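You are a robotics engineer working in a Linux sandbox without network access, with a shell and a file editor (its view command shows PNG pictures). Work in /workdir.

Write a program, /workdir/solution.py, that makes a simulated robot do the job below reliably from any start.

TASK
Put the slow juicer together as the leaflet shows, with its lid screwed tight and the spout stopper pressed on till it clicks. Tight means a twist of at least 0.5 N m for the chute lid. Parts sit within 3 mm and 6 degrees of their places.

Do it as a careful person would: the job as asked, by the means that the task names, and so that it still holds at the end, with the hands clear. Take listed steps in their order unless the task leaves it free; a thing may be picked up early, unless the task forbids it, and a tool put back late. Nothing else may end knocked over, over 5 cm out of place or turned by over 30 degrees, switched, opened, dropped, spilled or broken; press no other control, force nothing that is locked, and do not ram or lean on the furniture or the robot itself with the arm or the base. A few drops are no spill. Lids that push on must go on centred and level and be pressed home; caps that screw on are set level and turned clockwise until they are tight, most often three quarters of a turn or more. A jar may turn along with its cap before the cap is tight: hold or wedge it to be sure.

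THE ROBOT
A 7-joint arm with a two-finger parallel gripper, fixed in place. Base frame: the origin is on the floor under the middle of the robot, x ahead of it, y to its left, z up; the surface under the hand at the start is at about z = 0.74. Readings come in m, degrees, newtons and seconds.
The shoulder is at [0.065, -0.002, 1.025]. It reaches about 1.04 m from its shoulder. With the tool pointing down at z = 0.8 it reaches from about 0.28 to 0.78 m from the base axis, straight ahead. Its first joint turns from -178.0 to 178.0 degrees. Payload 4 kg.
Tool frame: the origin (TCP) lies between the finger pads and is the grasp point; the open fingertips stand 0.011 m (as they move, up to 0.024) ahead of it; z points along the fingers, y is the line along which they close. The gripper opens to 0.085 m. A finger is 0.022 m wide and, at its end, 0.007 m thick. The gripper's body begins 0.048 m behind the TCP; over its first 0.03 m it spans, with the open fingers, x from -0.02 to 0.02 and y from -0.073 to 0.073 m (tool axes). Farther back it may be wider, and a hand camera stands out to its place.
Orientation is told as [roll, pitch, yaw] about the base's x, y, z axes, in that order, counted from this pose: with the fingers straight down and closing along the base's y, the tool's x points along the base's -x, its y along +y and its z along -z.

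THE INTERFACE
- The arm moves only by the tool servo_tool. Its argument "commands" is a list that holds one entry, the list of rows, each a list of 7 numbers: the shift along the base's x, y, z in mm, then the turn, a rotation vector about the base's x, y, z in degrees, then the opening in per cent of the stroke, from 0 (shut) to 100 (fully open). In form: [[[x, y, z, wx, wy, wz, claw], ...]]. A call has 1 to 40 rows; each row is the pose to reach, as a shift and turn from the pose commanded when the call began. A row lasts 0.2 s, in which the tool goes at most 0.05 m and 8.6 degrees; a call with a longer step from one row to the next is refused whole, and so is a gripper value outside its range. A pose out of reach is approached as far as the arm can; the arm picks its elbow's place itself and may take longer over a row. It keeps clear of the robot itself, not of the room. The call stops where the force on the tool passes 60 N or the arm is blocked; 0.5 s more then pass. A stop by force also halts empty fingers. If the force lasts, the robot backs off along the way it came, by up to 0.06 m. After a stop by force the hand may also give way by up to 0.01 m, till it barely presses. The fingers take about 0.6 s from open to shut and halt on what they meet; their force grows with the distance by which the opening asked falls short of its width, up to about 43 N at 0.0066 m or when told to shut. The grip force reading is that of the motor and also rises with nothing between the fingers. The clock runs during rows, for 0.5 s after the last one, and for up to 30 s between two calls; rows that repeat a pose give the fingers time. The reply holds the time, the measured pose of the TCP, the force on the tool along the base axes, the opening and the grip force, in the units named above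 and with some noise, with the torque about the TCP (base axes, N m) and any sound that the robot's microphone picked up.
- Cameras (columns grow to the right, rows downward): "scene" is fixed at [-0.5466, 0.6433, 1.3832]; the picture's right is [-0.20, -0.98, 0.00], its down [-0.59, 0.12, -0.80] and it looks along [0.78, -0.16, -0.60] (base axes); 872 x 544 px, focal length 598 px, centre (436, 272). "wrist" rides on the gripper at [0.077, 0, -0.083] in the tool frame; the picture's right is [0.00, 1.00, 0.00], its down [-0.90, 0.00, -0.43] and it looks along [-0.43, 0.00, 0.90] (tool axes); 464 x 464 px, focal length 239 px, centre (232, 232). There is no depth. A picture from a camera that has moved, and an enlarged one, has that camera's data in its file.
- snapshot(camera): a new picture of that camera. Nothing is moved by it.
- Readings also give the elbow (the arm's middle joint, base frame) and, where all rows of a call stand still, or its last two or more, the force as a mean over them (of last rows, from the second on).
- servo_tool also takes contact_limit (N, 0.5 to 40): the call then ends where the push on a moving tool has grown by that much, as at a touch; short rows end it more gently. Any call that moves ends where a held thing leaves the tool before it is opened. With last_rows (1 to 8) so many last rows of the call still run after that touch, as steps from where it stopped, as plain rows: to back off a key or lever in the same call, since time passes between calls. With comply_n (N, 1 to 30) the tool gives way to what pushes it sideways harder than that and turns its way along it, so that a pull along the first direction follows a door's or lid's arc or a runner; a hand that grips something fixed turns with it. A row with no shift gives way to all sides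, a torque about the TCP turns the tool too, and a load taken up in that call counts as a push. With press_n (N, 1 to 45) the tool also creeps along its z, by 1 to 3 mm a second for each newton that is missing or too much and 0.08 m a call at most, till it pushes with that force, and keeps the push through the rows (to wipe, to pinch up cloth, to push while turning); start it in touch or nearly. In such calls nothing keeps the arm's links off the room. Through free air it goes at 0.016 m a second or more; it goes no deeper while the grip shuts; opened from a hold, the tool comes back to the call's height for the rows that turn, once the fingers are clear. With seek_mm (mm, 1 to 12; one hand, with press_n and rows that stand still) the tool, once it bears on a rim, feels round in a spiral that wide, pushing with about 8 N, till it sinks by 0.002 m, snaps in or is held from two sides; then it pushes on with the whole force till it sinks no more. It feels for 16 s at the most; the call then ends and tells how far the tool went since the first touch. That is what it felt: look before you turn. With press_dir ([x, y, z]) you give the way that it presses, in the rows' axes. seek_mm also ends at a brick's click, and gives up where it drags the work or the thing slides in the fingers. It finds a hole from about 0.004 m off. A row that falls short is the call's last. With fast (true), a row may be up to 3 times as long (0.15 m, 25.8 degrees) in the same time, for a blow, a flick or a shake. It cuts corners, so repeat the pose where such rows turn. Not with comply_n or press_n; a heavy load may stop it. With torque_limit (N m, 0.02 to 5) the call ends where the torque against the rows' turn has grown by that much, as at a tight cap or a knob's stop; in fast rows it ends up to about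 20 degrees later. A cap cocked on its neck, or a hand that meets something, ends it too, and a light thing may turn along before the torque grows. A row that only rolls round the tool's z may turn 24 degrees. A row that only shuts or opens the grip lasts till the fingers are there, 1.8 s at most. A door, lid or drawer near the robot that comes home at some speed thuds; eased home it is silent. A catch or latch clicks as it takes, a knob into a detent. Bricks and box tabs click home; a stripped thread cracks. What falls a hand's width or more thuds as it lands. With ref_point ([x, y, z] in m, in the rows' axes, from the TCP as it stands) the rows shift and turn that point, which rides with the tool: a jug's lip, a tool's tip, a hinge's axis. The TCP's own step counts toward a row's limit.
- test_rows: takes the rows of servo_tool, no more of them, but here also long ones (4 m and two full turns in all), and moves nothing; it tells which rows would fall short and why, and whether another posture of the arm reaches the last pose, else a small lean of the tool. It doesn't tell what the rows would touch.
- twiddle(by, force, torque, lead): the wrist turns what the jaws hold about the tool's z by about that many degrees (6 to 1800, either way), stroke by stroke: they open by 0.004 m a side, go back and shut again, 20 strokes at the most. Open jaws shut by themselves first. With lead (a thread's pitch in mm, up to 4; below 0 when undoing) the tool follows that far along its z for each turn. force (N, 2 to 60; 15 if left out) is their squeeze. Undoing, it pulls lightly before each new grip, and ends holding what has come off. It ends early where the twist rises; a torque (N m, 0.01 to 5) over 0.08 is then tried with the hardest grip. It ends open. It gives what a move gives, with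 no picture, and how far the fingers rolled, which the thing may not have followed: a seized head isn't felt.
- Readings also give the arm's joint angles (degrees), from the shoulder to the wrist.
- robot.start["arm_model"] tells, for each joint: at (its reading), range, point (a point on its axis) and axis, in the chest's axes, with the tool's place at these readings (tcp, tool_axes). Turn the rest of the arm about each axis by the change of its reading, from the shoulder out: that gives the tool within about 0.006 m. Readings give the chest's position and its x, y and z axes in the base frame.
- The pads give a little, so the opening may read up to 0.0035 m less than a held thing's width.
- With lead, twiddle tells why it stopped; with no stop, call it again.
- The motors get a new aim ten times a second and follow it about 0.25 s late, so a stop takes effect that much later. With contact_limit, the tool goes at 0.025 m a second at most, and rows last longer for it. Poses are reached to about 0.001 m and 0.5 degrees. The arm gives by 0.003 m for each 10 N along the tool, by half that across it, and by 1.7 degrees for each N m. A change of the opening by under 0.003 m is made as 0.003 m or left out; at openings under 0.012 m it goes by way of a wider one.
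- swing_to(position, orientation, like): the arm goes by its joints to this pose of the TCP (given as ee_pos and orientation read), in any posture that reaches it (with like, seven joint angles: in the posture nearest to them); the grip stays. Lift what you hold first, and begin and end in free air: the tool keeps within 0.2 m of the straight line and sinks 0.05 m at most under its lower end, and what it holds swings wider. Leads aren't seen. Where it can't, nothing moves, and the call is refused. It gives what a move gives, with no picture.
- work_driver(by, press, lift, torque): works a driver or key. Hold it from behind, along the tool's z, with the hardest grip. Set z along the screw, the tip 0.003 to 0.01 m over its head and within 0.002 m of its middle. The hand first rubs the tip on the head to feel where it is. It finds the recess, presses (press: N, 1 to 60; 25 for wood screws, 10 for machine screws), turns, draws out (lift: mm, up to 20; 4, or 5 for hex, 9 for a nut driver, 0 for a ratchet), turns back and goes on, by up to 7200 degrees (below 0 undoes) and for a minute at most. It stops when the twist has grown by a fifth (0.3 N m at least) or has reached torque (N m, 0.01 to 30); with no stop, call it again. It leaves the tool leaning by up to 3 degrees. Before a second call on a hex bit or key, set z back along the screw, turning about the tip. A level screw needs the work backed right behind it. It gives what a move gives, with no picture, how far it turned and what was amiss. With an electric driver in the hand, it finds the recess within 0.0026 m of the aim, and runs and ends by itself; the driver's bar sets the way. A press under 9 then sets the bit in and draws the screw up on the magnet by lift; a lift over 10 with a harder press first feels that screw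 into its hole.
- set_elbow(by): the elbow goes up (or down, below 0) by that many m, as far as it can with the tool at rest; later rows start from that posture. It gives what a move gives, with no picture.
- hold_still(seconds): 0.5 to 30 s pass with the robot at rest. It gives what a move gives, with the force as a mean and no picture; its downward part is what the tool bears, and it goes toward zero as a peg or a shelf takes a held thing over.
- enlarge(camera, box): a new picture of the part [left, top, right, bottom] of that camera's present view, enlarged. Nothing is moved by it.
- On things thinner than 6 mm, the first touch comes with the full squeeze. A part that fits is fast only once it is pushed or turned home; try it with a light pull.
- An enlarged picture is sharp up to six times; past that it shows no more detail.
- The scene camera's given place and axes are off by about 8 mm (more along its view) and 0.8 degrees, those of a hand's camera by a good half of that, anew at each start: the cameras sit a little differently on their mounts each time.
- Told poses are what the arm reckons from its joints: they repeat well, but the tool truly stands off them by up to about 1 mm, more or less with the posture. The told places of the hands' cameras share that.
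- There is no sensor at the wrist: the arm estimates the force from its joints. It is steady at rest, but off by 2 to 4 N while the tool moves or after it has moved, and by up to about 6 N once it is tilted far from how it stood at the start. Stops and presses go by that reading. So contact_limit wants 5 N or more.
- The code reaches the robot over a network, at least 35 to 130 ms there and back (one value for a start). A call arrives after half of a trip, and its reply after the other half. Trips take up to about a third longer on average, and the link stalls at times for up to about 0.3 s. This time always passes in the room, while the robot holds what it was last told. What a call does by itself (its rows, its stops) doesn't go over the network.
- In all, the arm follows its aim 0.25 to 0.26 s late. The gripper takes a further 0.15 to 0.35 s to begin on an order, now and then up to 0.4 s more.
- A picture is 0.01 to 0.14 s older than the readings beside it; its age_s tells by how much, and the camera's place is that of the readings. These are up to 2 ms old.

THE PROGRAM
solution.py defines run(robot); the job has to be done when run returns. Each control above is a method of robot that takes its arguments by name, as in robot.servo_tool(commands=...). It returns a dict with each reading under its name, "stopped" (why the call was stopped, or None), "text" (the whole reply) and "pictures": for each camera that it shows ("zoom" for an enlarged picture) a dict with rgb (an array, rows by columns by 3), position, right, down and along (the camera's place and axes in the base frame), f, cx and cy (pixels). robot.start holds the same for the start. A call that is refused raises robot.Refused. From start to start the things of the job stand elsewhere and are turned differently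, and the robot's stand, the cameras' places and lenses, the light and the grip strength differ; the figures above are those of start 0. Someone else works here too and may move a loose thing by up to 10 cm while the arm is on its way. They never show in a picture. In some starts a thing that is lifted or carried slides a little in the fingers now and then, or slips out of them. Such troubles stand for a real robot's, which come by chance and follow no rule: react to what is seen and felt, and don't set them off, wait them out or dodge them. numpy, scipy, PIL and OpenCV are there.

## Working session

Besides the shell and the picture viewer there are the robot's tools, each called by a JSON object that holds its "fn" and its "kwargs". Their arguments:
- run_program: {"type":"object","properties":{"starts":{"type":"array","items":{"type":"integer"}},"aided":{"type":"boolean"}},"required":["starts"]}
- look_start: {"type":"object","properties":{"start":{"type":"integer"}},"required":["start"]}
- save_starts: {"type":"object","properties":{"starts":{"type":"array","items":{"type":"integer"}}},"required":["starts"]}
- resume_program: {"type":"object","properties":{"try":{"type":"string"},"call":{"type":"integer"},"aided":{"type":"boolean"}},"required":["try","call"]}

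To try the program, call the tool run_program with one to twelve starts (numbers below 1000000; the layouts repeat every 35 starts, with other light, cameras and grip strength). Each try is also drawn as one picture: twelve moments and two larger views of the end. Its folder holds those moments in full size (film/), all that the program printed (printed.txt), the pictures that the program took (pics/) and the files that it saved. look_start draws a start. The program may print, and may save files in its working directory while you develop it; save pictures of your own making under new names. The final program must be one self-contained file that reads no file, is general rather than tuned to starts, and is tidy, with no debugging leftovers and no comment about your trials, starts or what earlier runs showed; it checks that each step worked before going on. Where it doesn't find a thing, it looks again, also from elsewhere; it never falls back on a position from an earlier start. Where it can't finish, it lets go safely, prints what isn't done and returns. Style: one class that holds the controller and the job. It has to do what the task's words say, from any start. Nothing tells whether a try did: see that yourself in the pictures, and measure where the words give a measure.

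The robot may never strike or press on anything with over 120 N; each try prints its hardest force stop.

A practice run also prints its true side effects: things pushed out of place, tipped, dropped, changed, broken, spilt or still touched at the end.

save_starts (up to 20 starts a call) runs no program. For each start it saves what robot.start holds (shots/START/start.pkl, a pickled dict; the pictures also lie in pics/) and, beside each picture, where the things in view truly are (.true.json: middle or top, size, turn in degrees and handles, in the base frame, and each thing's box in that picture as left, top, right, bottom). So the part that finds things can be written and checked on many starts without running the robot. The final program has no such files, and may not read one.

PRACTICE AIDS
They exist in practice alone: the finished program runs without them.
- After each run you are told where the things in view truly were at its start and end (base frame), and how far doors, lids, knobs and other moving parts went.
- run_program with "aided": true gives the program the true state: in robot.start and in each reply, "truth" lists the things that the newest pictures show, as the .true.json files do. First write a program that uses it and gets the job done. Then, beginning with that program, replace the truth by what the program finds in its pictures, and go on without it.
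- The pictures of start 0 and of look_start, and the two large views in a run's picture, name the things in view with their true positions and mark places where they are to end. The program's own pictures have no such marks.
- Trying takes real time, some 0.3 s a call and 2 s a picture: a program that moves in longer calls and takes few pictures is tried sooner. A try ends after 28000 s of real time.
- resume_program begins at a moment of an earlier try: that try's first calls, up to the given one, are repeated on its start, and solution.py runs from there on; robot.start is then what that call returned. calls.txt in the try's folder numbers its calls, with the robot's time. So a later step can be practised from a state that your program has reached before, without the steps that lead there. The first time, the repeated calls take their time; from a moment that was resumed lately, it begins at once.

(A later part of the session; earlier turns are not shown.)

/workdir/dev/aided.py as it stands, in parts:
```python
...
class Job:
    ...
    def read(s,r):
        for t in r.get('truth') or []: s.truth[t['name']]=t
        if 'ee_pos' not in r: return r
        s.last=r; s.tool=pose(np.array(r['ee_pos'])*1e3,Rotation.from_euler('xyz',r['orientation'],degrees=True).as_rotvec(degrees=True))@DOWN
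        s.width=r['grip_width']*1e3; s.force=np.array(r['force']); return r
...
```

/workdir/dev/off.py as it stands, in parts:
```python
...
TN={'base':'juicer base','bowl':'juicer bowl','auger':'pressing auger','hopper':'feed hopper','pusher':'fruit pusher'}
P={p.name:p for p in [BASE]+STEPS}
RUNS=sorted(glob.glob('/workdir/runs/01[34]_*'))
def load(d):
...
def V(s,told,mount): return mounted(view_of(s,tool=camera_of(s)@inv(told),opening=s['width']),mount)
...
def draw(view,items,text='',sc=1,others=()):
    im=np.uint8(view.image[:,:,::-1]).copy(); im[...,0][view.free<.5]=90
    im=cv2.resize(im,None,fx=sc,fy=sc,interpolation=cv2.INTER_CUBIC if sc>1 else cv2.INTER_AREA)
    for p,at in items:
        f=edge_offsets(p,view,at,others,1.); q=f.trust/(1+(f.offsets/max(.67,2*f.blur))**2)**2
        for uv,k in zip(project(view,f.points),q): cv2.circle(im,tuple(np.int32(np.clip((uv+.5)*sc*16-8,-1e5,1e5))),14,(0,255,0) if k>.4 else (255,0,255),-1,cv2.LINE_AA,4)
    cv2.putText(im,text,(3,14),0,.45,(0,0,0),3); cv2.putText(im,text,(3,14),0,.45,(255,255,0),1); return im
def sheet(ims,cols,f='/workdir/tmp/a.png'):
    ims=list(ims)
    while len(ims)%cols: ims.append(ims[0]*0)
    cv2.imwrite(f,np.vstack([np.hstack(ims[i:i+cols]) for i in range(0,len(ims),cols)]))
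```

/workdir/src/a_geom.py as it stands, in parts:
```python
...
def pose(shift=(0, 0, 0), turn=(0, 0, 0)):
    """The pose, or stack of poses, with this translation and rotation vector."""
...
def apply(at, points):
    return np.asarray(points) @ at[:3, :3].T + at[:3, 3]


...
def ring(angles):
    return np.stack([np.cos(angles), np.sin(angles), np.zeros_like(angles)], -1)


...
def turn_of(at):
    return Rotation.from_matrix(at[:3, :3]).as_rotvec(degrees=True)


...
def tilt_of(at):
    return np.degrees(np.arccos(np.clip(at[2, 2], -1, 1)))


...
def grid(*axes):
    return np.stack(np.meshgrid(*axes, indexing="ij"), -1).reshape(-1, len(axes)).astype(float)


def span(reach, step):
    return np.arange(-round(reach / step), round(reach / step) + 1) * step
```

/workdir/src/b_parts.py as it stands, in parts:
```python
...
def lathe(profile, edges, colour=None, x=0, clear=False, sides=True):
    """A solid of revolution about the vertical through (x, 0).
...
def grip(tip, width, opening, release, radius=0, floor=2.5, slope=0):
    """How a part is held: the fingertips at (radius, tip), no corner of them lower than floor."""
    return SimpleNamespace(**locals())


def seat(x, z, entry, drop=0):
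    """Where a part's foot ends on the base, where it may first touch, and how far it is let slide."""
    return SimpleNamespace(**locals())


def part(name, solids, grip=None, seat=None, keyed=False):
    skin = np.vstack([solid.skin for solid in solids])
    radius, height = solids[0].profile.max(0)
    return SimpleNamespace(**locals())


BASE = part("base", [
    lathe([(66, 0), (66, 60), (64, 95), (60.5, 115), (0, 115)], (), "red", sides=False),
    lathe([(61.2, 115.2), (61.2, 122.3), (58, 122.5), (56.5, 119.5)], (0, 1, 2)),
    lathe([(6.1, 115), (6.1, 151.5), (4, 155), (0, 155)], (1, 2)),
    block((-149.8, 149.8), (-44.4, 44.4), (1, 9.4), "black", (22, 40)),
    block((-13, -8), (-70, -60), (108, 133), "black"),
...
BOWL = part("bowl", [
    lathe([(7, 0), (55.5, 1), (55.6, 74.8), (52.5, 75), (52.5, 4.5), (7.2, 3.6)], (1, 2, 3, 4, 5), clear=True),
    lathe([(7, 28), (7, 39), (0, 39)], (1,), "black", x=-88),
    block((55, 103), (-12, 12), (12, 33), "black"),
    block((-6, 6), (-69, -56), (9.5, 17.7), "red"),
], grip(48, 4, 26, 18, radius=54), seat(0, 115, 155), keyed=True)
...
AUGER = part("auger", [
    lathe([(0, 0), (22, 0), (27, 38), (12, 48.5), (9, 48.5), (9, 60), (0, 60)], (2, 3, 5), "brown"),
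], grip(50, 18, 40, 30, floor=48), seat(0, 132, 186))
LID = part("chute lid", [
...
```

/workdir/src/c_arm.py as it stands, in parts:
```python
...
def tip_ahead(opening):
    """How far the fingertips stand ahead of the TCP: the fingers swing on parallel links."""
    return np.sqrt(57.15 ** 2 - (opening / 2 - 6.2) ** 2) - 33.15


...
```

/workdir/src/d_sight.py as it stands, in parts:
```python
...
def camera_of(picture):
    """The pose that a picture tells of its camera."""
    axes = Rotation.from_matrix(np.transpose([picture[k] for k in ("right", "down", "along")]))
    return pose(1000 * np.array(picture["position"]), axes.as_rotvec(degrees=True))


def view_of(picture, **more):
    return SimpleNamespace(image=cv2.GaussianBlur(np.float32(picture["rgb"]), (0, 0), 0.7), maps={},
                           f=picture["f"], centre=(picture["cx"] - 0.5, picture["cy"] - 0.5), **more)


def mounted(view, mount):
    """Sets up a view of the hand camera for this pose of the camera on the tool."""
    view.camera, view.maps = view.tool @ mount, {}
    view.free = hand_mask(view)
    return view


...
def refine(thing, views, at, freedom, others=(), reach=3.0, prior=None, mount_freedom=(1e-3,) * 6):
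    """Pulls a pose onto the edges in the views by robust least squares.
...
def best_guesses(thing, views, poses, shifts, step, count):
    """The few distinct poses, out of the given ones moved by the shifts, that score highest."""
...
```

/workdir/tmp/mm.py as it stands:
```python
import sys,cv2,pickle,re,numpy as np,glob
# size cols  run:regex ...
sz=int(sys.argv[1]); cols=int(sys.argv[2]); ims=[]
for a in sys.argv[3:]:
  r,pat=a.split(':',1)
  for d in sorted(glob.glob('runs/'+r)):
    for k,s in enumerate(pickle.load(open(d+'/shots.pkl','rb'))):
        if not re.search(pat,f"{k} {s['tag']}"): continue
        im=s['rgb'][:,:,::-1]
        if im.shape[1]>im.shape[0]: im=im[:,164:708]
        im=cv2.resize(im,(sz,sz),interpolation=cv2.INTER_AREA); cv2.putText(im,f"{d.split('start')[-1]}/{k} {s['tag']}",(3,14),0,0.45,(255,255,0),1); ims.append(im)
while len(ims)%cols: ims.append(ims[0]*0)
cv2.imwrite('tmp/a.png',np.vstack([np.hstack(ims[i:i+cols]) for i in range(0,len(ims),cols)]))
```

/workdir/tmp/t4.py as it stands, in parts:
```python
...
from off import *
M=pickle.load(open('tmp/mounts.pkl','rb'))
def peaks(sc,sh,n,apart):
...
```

View /workdir/tmp/a.png

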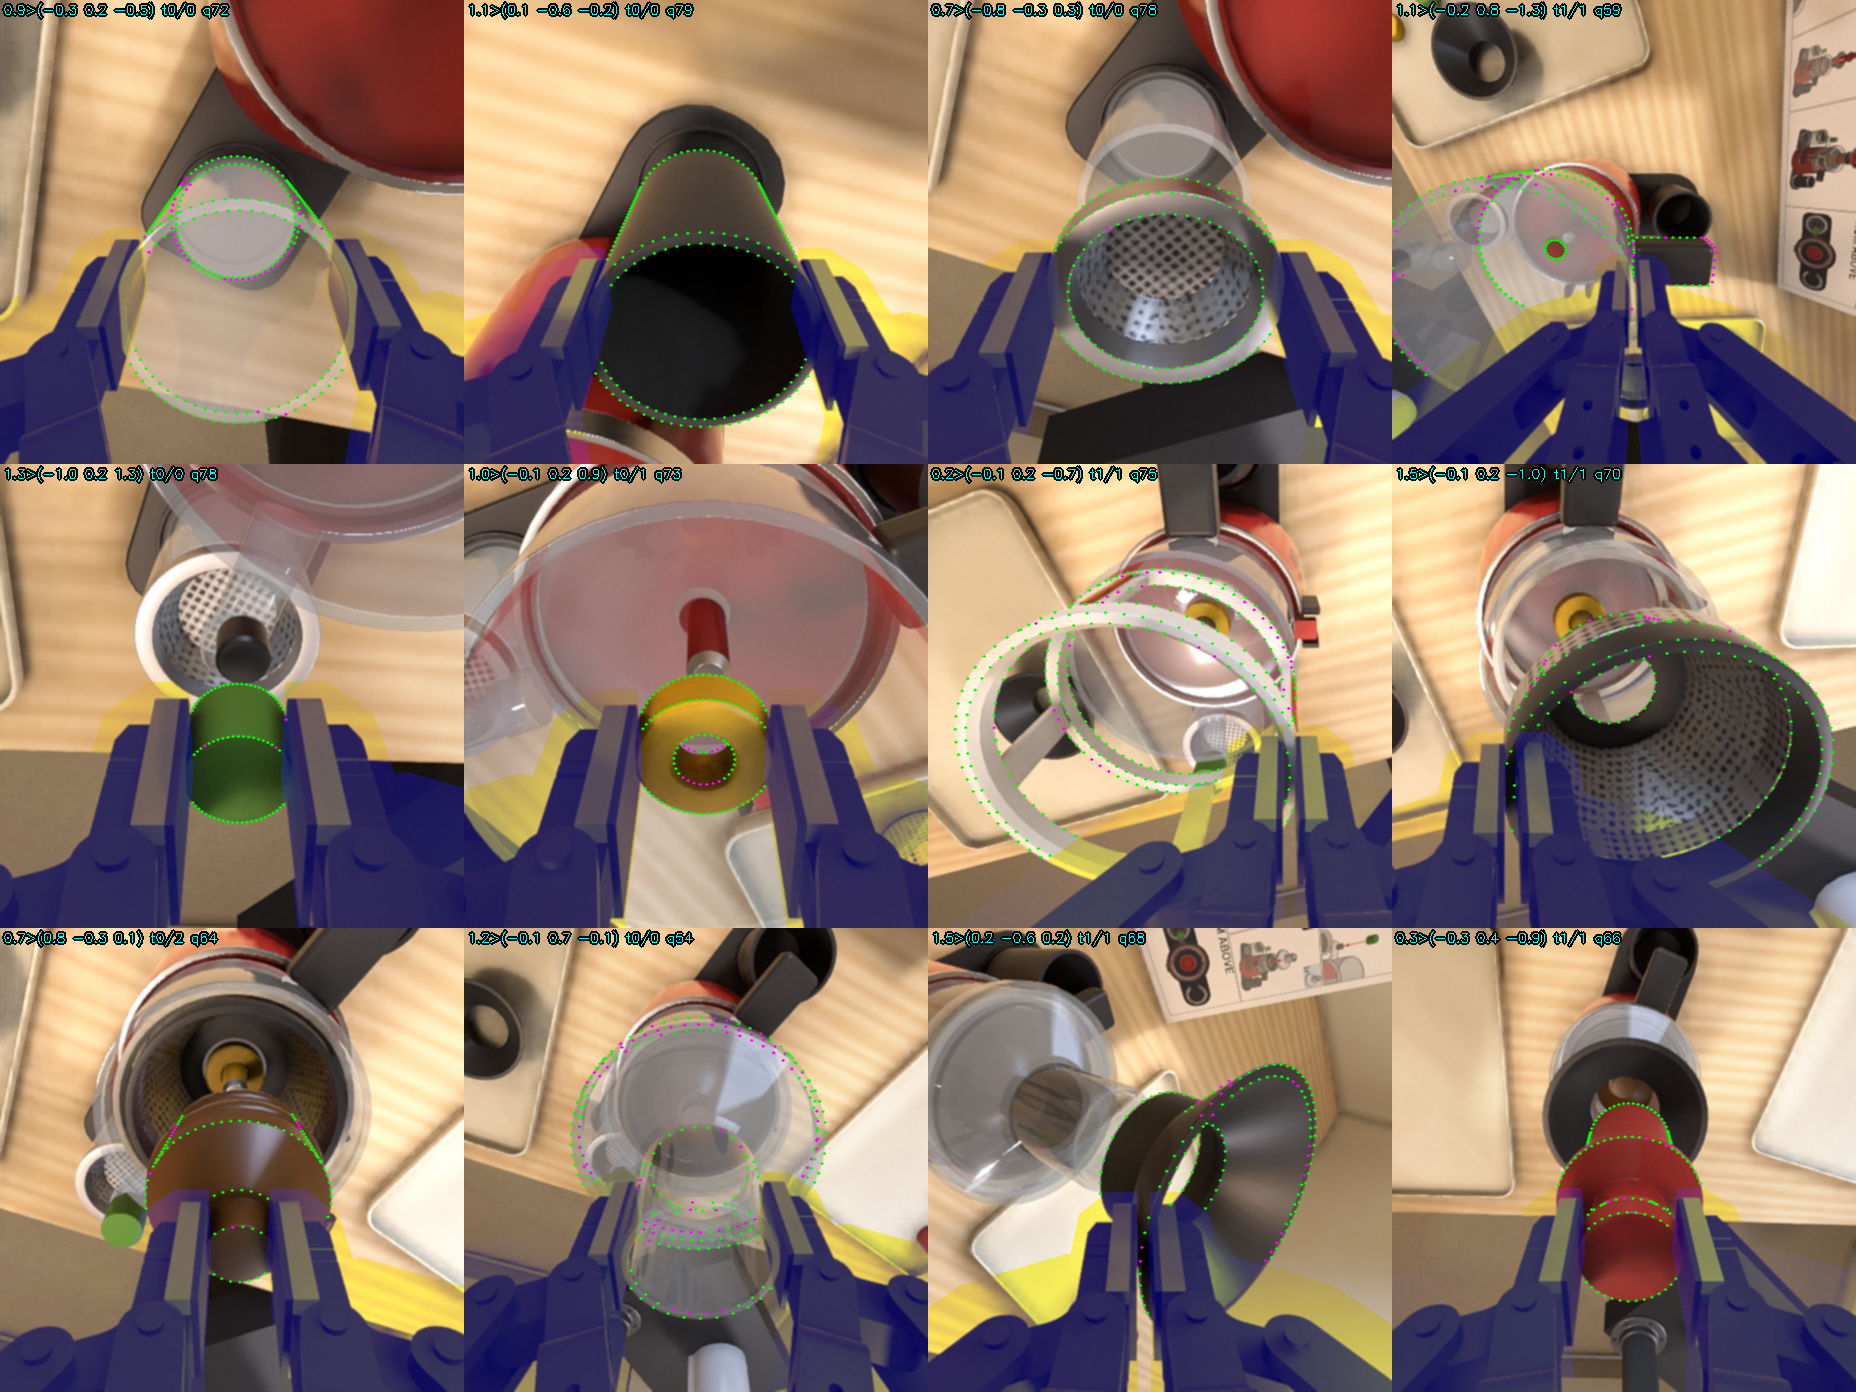

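```bash
cd /workdir && cat > tmp/t5.py <<'E'
import sys; sys.path.insert(0,'dev')
from off import *
M=pickle.load(open('tmp/mounts.pkl','rb')); ims=[]; rows={}
alt={'a20':part("auger", [lathe([(0, 0), (20, 0), (27, 38), (12, 48.3), (9, 48.3), (9, 60), (0, 60)], (2, 3, 5), "brown")],AUGER.grip),
'ano':part("auger", [lathe([(0, 0), (20, 0), (27, 38), (12, 48.3)], (2, 3), "brown",sides=False),lathe([(12, 48.3), (9, 48.3), (9, 60), (0, 60)], (1,2), "brown")],AUGER.grip)}
for a in alt.values(): a.height=60
for d in RUNS:
    S,told=load(d); m,B=M[d]; t0=time.time()
    for s in S:
      if not s['tag'].endswith('|held'): continue
      p0=P[s['tag'][:-5]]
      if s['width']<p0.grip.width-3 or p0.name not in ('auger','pusher','bowl'): continue
      for nm,p in ([(p0.name,p0)]+(list(alt.items()) if p0 is AUGER else [])):
        tool=camera_of(s)@inv(told); v=mounted(view_of(s,tool=np.eye(4),opening=s['width']),m); H=s['held']
        piv=pose((0,0,tip_ahead(s['width'])-8))
        G=best_guesses(p,[v],[piv@pose(turn=a)@inv(piv)@H for a in grid(span(3,3),span(12,3),[0])],grid(span(12,1.5),span(1.5,1.5),span(12,1.5)),1.5,4)
        R=[refine(p,[v],g,(4,1,4,3,4,3),reach=2,prior=H) for g in G+[H]]; r=max(R,key=lambda r:r.edges)
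        t=s['truth'][TN.get(p.name,p.name)]; W=tool@r.at; c=apply(W,(0,-7 if p is BOWL else 0,p.height/2)); c0=apply(tool@H,(0,-7 if p is BOWL else 0,p.height/2)); tc=np.array(t['centre'])*1e3
        e=(c-tc)@tool[:3,:3]
        rows.setdefault(nm,[]).append('%.1f>(%.1f %.1f %.1f) t%.0f/%.1f q%2.0f'%(norm(c0-tc),*e,t['tilt'],tilt_of(W),r.edges*100))
        if t['tilt']>=3: ims.append(draw(v,[(p,r.at)],rows[nm][-1],1.3)); print(nm,turn_of(r.at@inv(H)))
for k,v in rows.items(): print(k,*v,sep=' | ')
sheet(ims[:3],3)
E
python3 tmp/t5.py 1
```

```text
bowl [ 1.34  0.33 -2.47]
bowl [1.19 3.99 0.82]
pusher [-3.33 -0.65 -0.03]
bowl | 7.1>(0.5 0.2 0.5) t1/0.7 q52 | 1.1>(-0.2 0.9 -1.3) t1/1.1 q60 | 2.3>(-0.4 1.2 -0.4) t1/0.7 q55 | 4.2>(0.7 0.8 -0.6) t4/0.6 q51 | 6.5>(-0.2 -0.9 -0.7) t4/3.9 q57 | 1.3>(-1.6 -0.9 -0.8) t1/0.3 q62 | 1.7>(0.2 1.8 -1.2) t1/0.7 q57 | 1.4>(-0.1 0.8 -0.6) t1/1.0 q60 | 1.5>(-1.3 -0.0 -0.8) t0/0.6 q64 | 1.9>(-2.2 0.4 -0.8) t1/0.5 q62
auger | 0.6>(1.2 -0.2 -0.1) t1/2.2 q59 | 0.7>(0.8 -0.2 0.1) t0/2.0 q65 | 0.2>(0.4 0.6 -0.3) t0/0.5 q63 | 1.3>(-0.3 -0.7 -0.3) t0/0.7 q62 | 0.5>(0.8 -0.5 0.3) t0/1.7 q63 | 0.9>(0.1 0.5 -0.8) t1/0.2 q58 | 6.2>(1.9 0.6 -0.2) t1/3.4 q60 | 0.9>(0.6 0.5 0.4) t0/1.8 q64 | 0.8>(0.2 -0.4 0.0) t0/1.4 q65
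a20 | 0.6>(0.5 -0.2 -0.1) t1/0.7 q56 | 0.7>(-0.2 -0.2 -0.0) t0/0.7 q61 | 0.2>(0.5 0.7 -0.1) t0/1.2 q61 | 1.3>(0.5 -0.8 0.7) t0/3.7 q60 | 0.5>(1.6 -0.6 0.6) t0/4.3 q58 | 0.9>(0.1 0.7 -0.9) t1/0.7 q60 | 6.2>(1.9 0.8 -0.1) t1/3.7 q57 | 0.9>(0.1 0.6 0.0) t0/0.6 q60 | 0.8>(1.2 -0.5 0.5) t0/5.0 q60
ano | 0.6>(0.4 -0.0 0.0) t1/1.2 q66 | 0.7>(0.2 -0.2 0.0) t0/0.5 q67 | 0.2>(0.3 0.5 -0.3) t0/0.3 q65 | 1.3>(-0.7 -0.7 0.1) t0/0.5 q67 | 0.5>(0.4 -0.4 0.3) t0/0.9 q66 | 0.9>(-0.3 0.5 -0.4) t1/0.4 q68 | 6.2>(1.0 0.7 -0.1) t1/1.5 q63 | 0.9>(-0.0 0.6 0.2) t0/0.4 q67 | 0.8>(-0.2 -0.2 0.1) t0/0.8 q70
pusher | 0.6>(0.7 0.4 -0.6) t0/0.4 q71 | 0.3>(-0.3 0.4 -0.9) t1/0.9 q66 | 0.7>(0.2 0.5 -0.9) t1/0.7 q70 | 0.9>(-0.2 0.0 -0.4) t1/1.0 q67 | 3.1>(0.1 -0.4 -0.0) t4/3.6 q68 | 0.4>(0.3 0.6 -1.7) t0/1.0 q64 | 0.2>(0.6 -0.2 -1.1) t1/1.5 q65 | 1.1>(-0.7 -0.1 -0.5) t0/1.2 q72 | 1.1>(0.3 -0.5 -0.3) t0/0.9 q69
```

View /workdir/tmp/a.png

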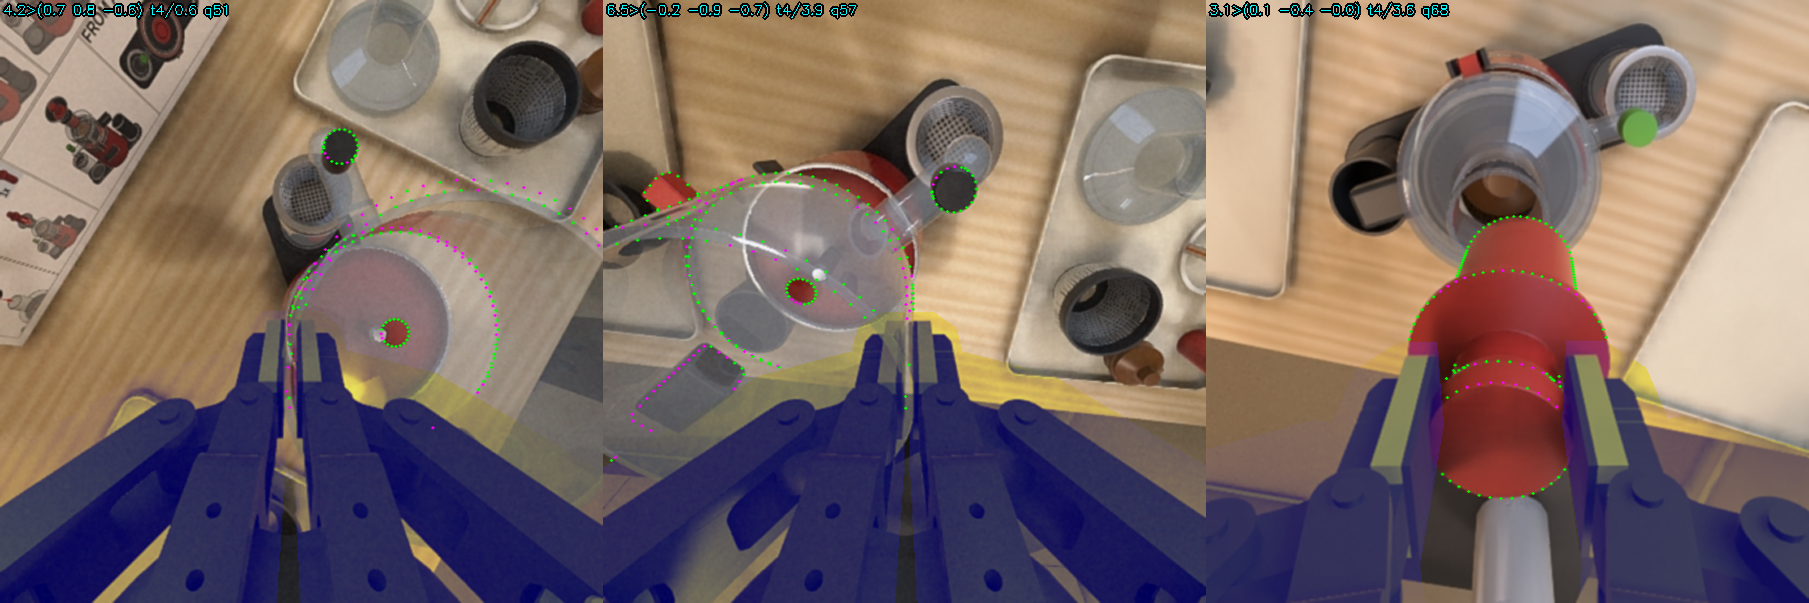

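```bash
cd /workdir && python3 - <<'E'
s=open('src/b_parts.py').read()
def rep(a,b):
    global s
    assert a in s,a
    s=s.replace(a,b)
rep('''    lathe([(0, 0), (22, 0), (27, 38), (12, 48.5), (9, 48.5), (9, 60), (0, 60)], (2, 3, 5), "brown"),
''','''    lathe([(0, 0), (22, 0), (27, 38), (12, 48.3)], (2, 3), "brown", sides=False),
    lathe([(12, 48.3), (9, 48.3), (9, 60), (0, 60)], (1, 2), "brown"),
''')
rep("    radius, height = solids[0].profile.max(0)\n","    radius, height = np.vstack([solid.profile for solid in solids if solid.faces is None]).max(0)\n")
open('src/b_parts.py','w').write(s)
E
cat >> src/d_sight.py <<'E'

def match(thing, views, guesses, freedom, **more):
    """The best fit from the guesses; where the part may tilt, it is rocked out of false fits."""
    def best_of(poses):
        return max((refine(thing, views, at, freedom, **more) for at in poses), key=lambda fit: fit.quality)

    best = best_of(guesses)
    if max(freedom[3:5]) > 1:
        rocked = [best.at @ pose((0, 0, z), 3 * axis) @ pose((0, 0, -z))
                  for z in (0, thing.height) for axis in ring(np.radians(np.arange(0, 360, 60)))]
        best = best_of([best.at] + rocked)
    return best

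E
cat > tmp/t6.py <<'E'
import sys; sys.path.insert(0,'dev')
from off import *
M=pickle.load(open('tmp/mounts.pkl','rb')); ims=[]; rows={}
for d in RUNS:
    S,told=load(d); m,B=M[d]; t0=time.time(); others=[(BASE,B)]
    for s in S:
        if not s['tag'].endswith('|done'): continue
        p=P[s['tag'][:-5]]; v=V(s,told,m); H=B@pose((p.seat.x,0,p.seat.z))
        G=best_guesses(p,[v],[H@pose(turn=a) for a in grid(span(8,4),span(8,4),[0])],grid(span(6,2),span(6,2),np.arange(0,42,2)),2,3)
        r=match(p,[v],G+[H],(3,3,6,3,3,3),reach=2,prior=H,others=others)
        t=s['truth'][TN.get(p.name,p.name)]; W=r.at; c=apply(W,(0,-7 if p is BOWL else 0,p.height/2)); c0=apply(H,(0,-7 if p is BOWL else 0,p.height/2)); tc=np.array(t['centre'])*1e3
        e=(c-tc)
        rows.setdefault(p.name,[]).append('%.1f>(%.1f %.1f) t%.0f/%.0f q%2.0f,%2.0f'%(norm(c0-tc),norm(e[:2]),e[2],t['tilt'],tilt_of(W),r.edges*100,r.colour*100))
        if d==RUNS[int(sys.argv[1])]: ims.append(draw(v,[(p,r.at)],rows[p.name][-1],others=others))
        others=[o for o in others if o[0] is not p]+[(p,H)]
    print('%.1f'%(time.time()-t0),end=' ')
for k,v in rows.items(): print(k,*v,sep=' | ')
sheet(ims[:12],4)
E
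python3 tmp/t6.py 2
```

```text
8.7 9.3 9.2 10.7 9.0 10.1 10.9 8.9 9.7 juice cup | 0.7>(1.6 0.9) t0/0 q76,76 | 0.4>(0.4 0.5) t0/0 q77,89 | 1.5>(0.2 0.7) t0/0 q77,72 | 1.3>(0.2 0.6) t0/0 q78,78 | 3.1>(0.5 0.2) t0/0 q75,66 | 1.4>(0.3 1.3) t0/0 q75,74 | 1.9>(1.3 0.5) t0/0 q75,59 | 0.8>(0.4 0.5) t0/0 q74,72 | 0.6>(0.0 0.4) t0/0 q78,67
pulp cup | 0.6>(1.2 0.6) t0/0 q81,99 | 1.0>(0.4 1.0) t0/0 q82,100 | 0.5>(0.8 0.8) t0/0 q80,100 | 1.1>(0.2 0.3) t0/0 q77,100 | 0.6>(0.3 0.6) t0/0 q81,100 | 0.8>(0.4 0.5) t0/0 q79,100 | 1.9>(1.0 0.2) t0/0 q76,100 | 2.9>(0.5 0.2) t0/0 q79,100 | 1.6>(0.2 0.2) t0/0 q80,100
foam sieve | 1.4>(0.3 -0.8) t0/1 q80,83 | 0.4>(0.4 -0.0) t0/0 q77,82 | 1.5>(0.9 -0.7) t0/1 q79,82 | 2.6>(0.1 -0.1) t0/0 q83,82 | 4.1>(0.4 -0.4) t0/0 q84,96 | 2.4>(0.1 1.2) t0/0 q77,92 | 2.0>(0.3 -0.1) t0/1 q78,93 | 0.9>(1.0 0.2) t0/0 q82,97
bowl | 4.9>(1.7 0.3) t5/5 q57,65 | 1.3>(0.7 -0.2) t0/0 q62,99 | 0.6>(0.8 -0.6) t0/0 q67,97 | 5.0>(1.6 -3.8) t5/2 q43,61 | 1.7>(1.5 -0.5) t0/0 q64,100 | 2.5>(1.9 -0.8) t0/0 q60,96 | 1.8>(1.7 0.0) t0/0 q57,66 | 2.0>(0.4 -0.4) t0/0 q58,97 | 1.1>(1.6 -0.5) t0/0 q57,94 | 1.6>(1.7 -0.2) t0/0 q66,79
spout stopper | 1.2>(1.2 4.8) t0/2 q68,100 | 1.6>(0.8 -0.2) t0/1 q78,100 | 3.8>(0.4 5.5) t0/1 q71,100 | 1.8>(0.5 -0.5) t0/0 q83,100 | 3.4>(0.0 -0.6) t0/0 q83,100 | 3.7>(0.4 0.5) t0/0 q83,100 | 1.8>(0.8 -0.4) t0/1 q82,100 | 3.3>(0.4 -0.3) t0/0 q82,100 | 1.5>(0.4 -0.4) t0/0 q83,100
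shaft seal | 1.1>(1.1 -0.0) t0/1 q78,91 | 1.2>(0.6 -0.2) t0/1 q81,92 | 0.9>(1.0 -1.9) t0/4 q73,98 | 0.9>(0.6 -0.3) t0/0 q81,100 | 1.4>(1.3 -1.7) t0/4 q72,93 | 1.1>(0.3 0.2) t0/1 q76,94 | 0.4>(0.3 -1.1) t0/3 q71,80 | 1.2>(0.8 -0.4) t0/1 q76,99 | 0.6>(0.7 -1.5) t0/4 q76,96
wiper cage | 1.4>(1.0 0.1) t0/0 q76,89 | 1.6>(0.3 0.1) t0/0 q75,95 | 1.9>(0.6 -0.4) t0/0 q78,79 | 1.9>(0.6 -0.1) t0/0 q74,90 | 0.4>(0.8 -0.1) t0/0 q79,86 | 1.8>(0.9 0.6) t0/0 q71,94 | 1.2>(0.1 -0.4) t0/0 q75,77 | 2.4>(0.5 -0.1) t0/0 q76,86 | 1.7>(0.3 -0.1) t0/0 q76,88
strainer basket | 0.5>(1.3 -0.1) t0/0 q70,99 | 1.2>(0.4 0.4) t0/0 q69,100 | 1.9>(0.4 0.1) t0/0 q73,98 | 1.4>(0.3 -0.3) t0/0 q72,96 | 1.7>(0.7 -0.4) t0/0 q70,93 | 0.7>(0.9 1.3) t0/1 q65,96 | 1.2>(0.9 -1.5) t0/1 q68,98 | 1.7>(0.4 0.1) t0/0 q72,98 | 1.5>(0.4 0.4) t0/0 q69,89
auger | 1.0>(1.4 0.8) t0/0 q71,60 | 0.2>(0.8 1.0) t0/0 q65,83 | 0.2>(0.7 -0.0) t0/0 q70,71 | 0.0>(0.1 -0.1) t0/0 q69,80 | 1.4>(0.8 -0.0) t0/0 q72,58 | 0.9>(0.8 1.4) t0/0 q72,52 | 0.4>(0.2 -0.3) t0/0 q68,47 | 1.2>(0.6 0.3) t0/0 q73,80 | 0.8>(0.5 0.1) t0/0 q74,50
chute lid | 1.2>(0.8 -0.5) t0/0 q61,89 | 2.0>(0.5 -0.6) t0/0 q65,96 | 1.5>(0.4 -0.8) t0/0 q58,72 | 1.0>(0.2 -0.3) t0/0 q66,90 | 1.9>(0.5 -1.1) t0/0 q63,81 | 0.7>(1.2 0.2) t0/0 q63,94 | 2.1>(1.2 -0.2) t0/0 q61,85 | 1.5>(0.7 -0.1) t0/0 q62,82 | 1.7>(0.1 -0.2) t0/0 q68,87
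pusher | 8.2>(1.4 0.3) t0/0 q76,93 | 0.7>(0.9 0.9) t0/0 q74,94 | 0.2>(0.7 0.3) t1/1 q77,98 | 1.0>(0.4 0.5) t1/1 q81,94 | 793.5>(755.1 237.0) t84/7 q46, 2 | 53.0>(4.9 -25.7) t4/5 q32,100 | 1.1>(1.1 0.4) t0/1 q78,99 | 0.3>(0.3 -0.2) t0/0 q77,94 | 0.8>(0.7 0.1) t0/0 q81,92
hopper | 1.2>(0.6 -0.2) t0/0 q77,98 | 0.9>(0.3 0.2) t0/0 q78,100 | 1.0>(0.4 -0.3) t0/0 q77,93 | 7.2>(1.2 0.2) t15/8 q68,79 | 1.1>(0.8 -0.2) t0/0 q78,94 | 0.3>(0.2 -0.1) t0/1 q78,94 | 0.8>(0.9 -0.2) t0/0 q81,95
```

View /workdir/tmp/a.png

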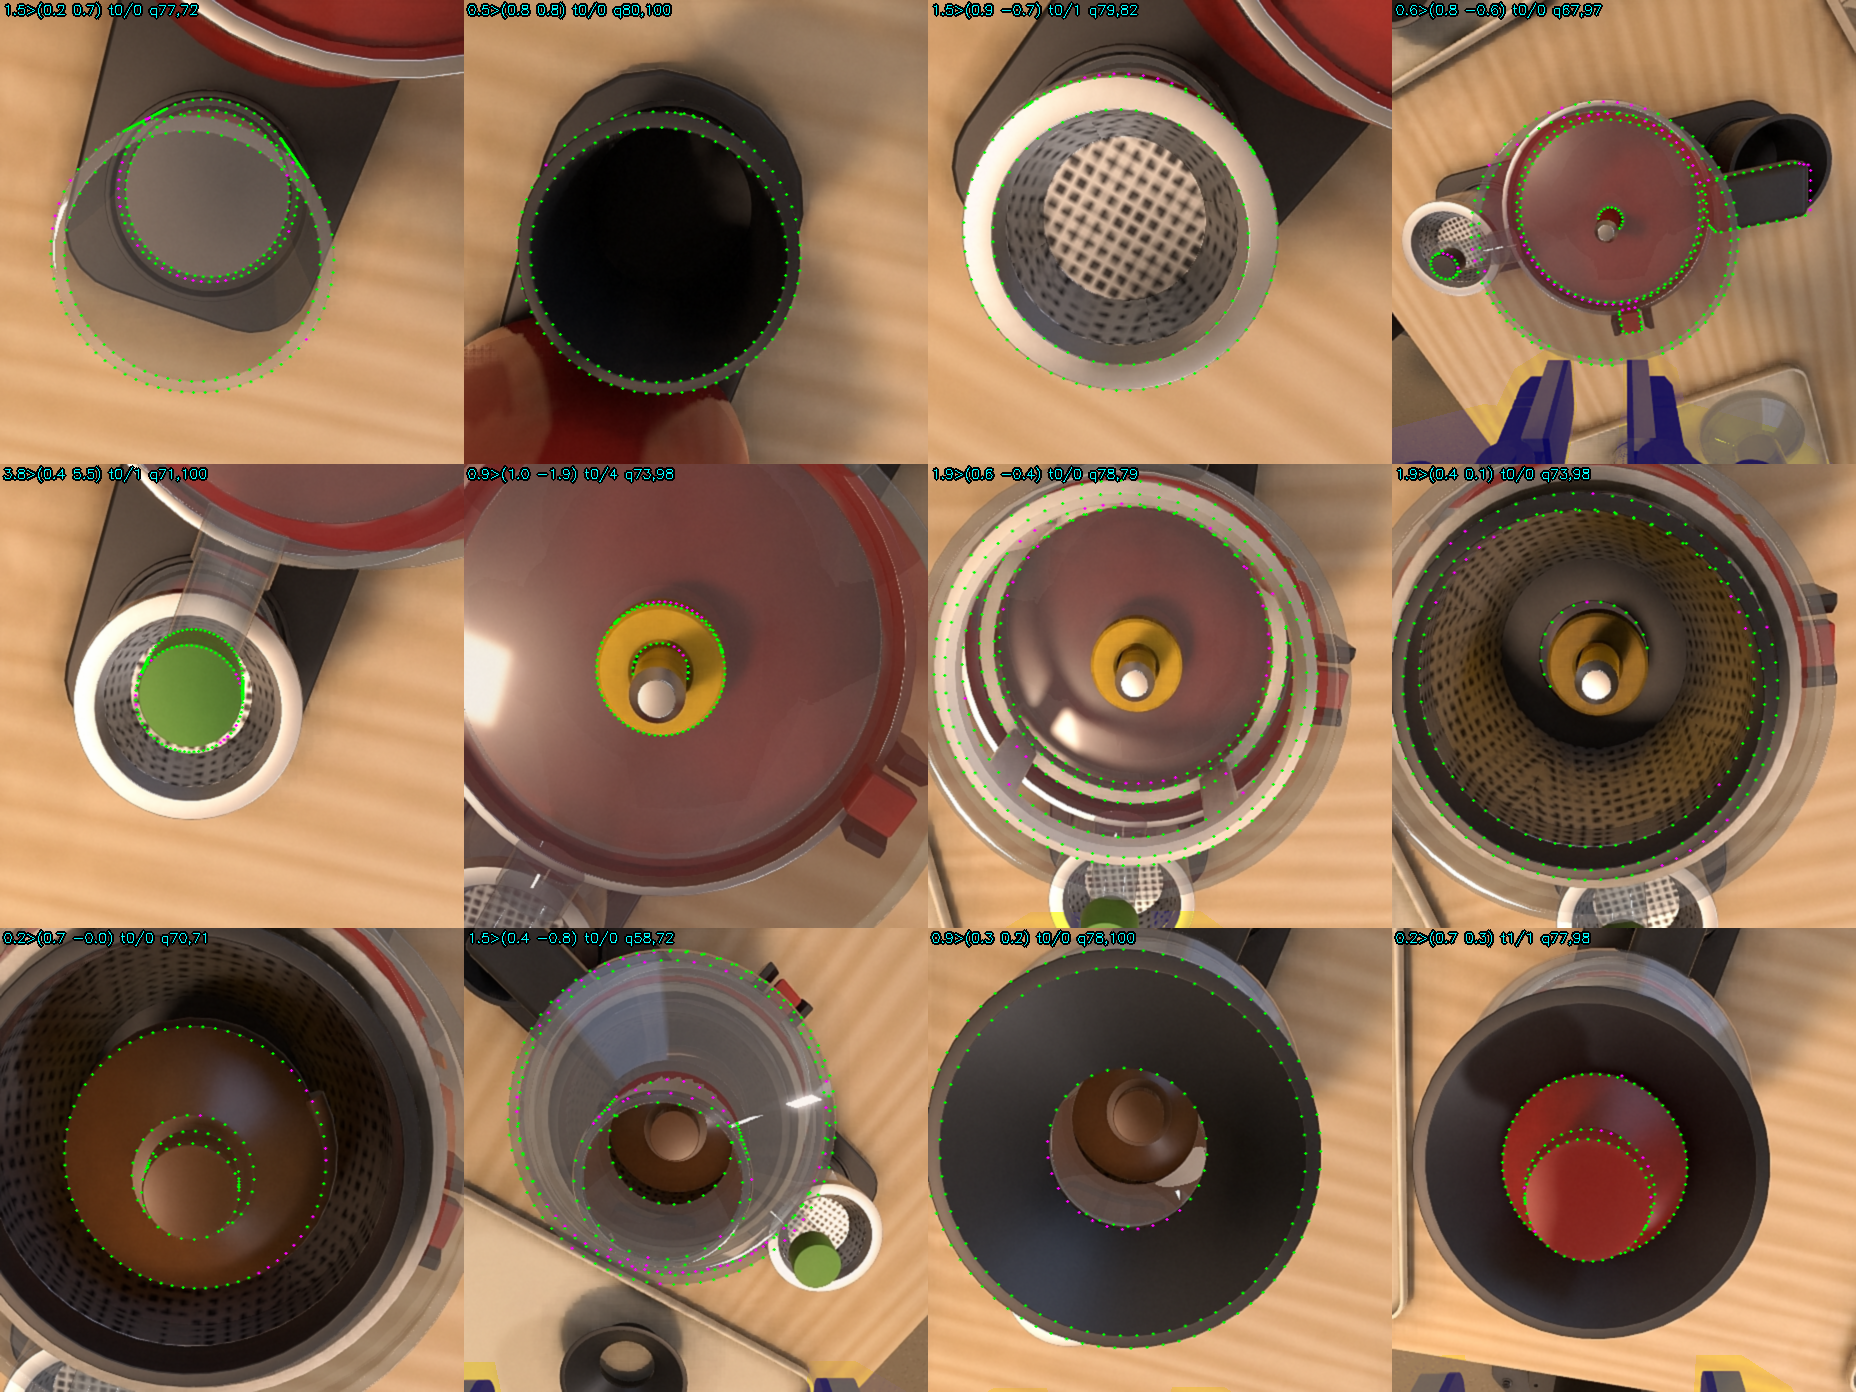

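```bash
cd /workdir && tail -32 src/d_sight.py && grep -n "AUGER" -A4 src/b_parts.py | head; python3 tmp/mm.py 464 4 '014_start[13]:(juice cup|bowl|seal|cage)\|wide'
```

```text
            room += np.mean(seen * sample(view.free, project(view, spots)))
    fits = np.concatenate(fits)
    edges = fits.sum() / (len(fits) + 5)
    return SimpleNamespace(at=at, nudge=nudge, share=max(shares), edges=edges, colour=colours / room,
                           quality=edges * ramp(colours / room, 0.1, 0.6))



def best_guesses(thing, views, poses, shifts, step, count):
    """The few distinct poses, out of the given ones moved by the shifts, that score highest."""
    ranked = []
    for at in poses:
        scores = scan(thing, views, at, shifts, step)
        for _ in range(count):
            best = scores.argmax()
            ranked.append((scores[best], pose(shifts[best]) @ at))
            scores[norm(shifts - shifts[best], axis=1) < 2.5 * step] = -np.inf
    return [at for _, at in sorted(ranked, key=lambda entry: -entry[0])[:count]]


def match(thing, views, guesses, freedom, **more):
    """The best fit from the guesses; where the part may tilt, it is rocked out of false fits."""
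    def best_of(poses):
        return max((refine(thing, views, at, freedom, **more) for at in poses), key=lambda fit: fit.quality)

    best = best_of(guesses)
    if max(freedom[3:5]) > 1:
        rocked = [best.at @ pose((0, 0, z), 3 * axis) @ pose((0, 0, -z))
                  for z in (0, thing.height) for axis in ring(np.radians(np.arange(0, 360, 60)))]
        best = best_of([best.at] + rocked)
    return best

96:AUGER = part("auger", [
97-    lathe([(0, 0), (22, 0), (27, 38), (12, 48.3)], (2, 3), "brown", sides=False),
98-    lathe([(12, 48.3), (9, 48.3), (9, 60), (0, 60)], (1, 2), "brown"),
99-], grip(50, 18, 40, 30, floor=48), seat(0, 132, 186))
100-LID = part("chute lid", [
--
112:STEPS = [JUICE_CUP, PULP_CUP, SIEVE, BOWL, STOPPER, SEAL, CAGE, BASKET, AUGER, LID, HOPPER, PUSHER]
113-
114-
```

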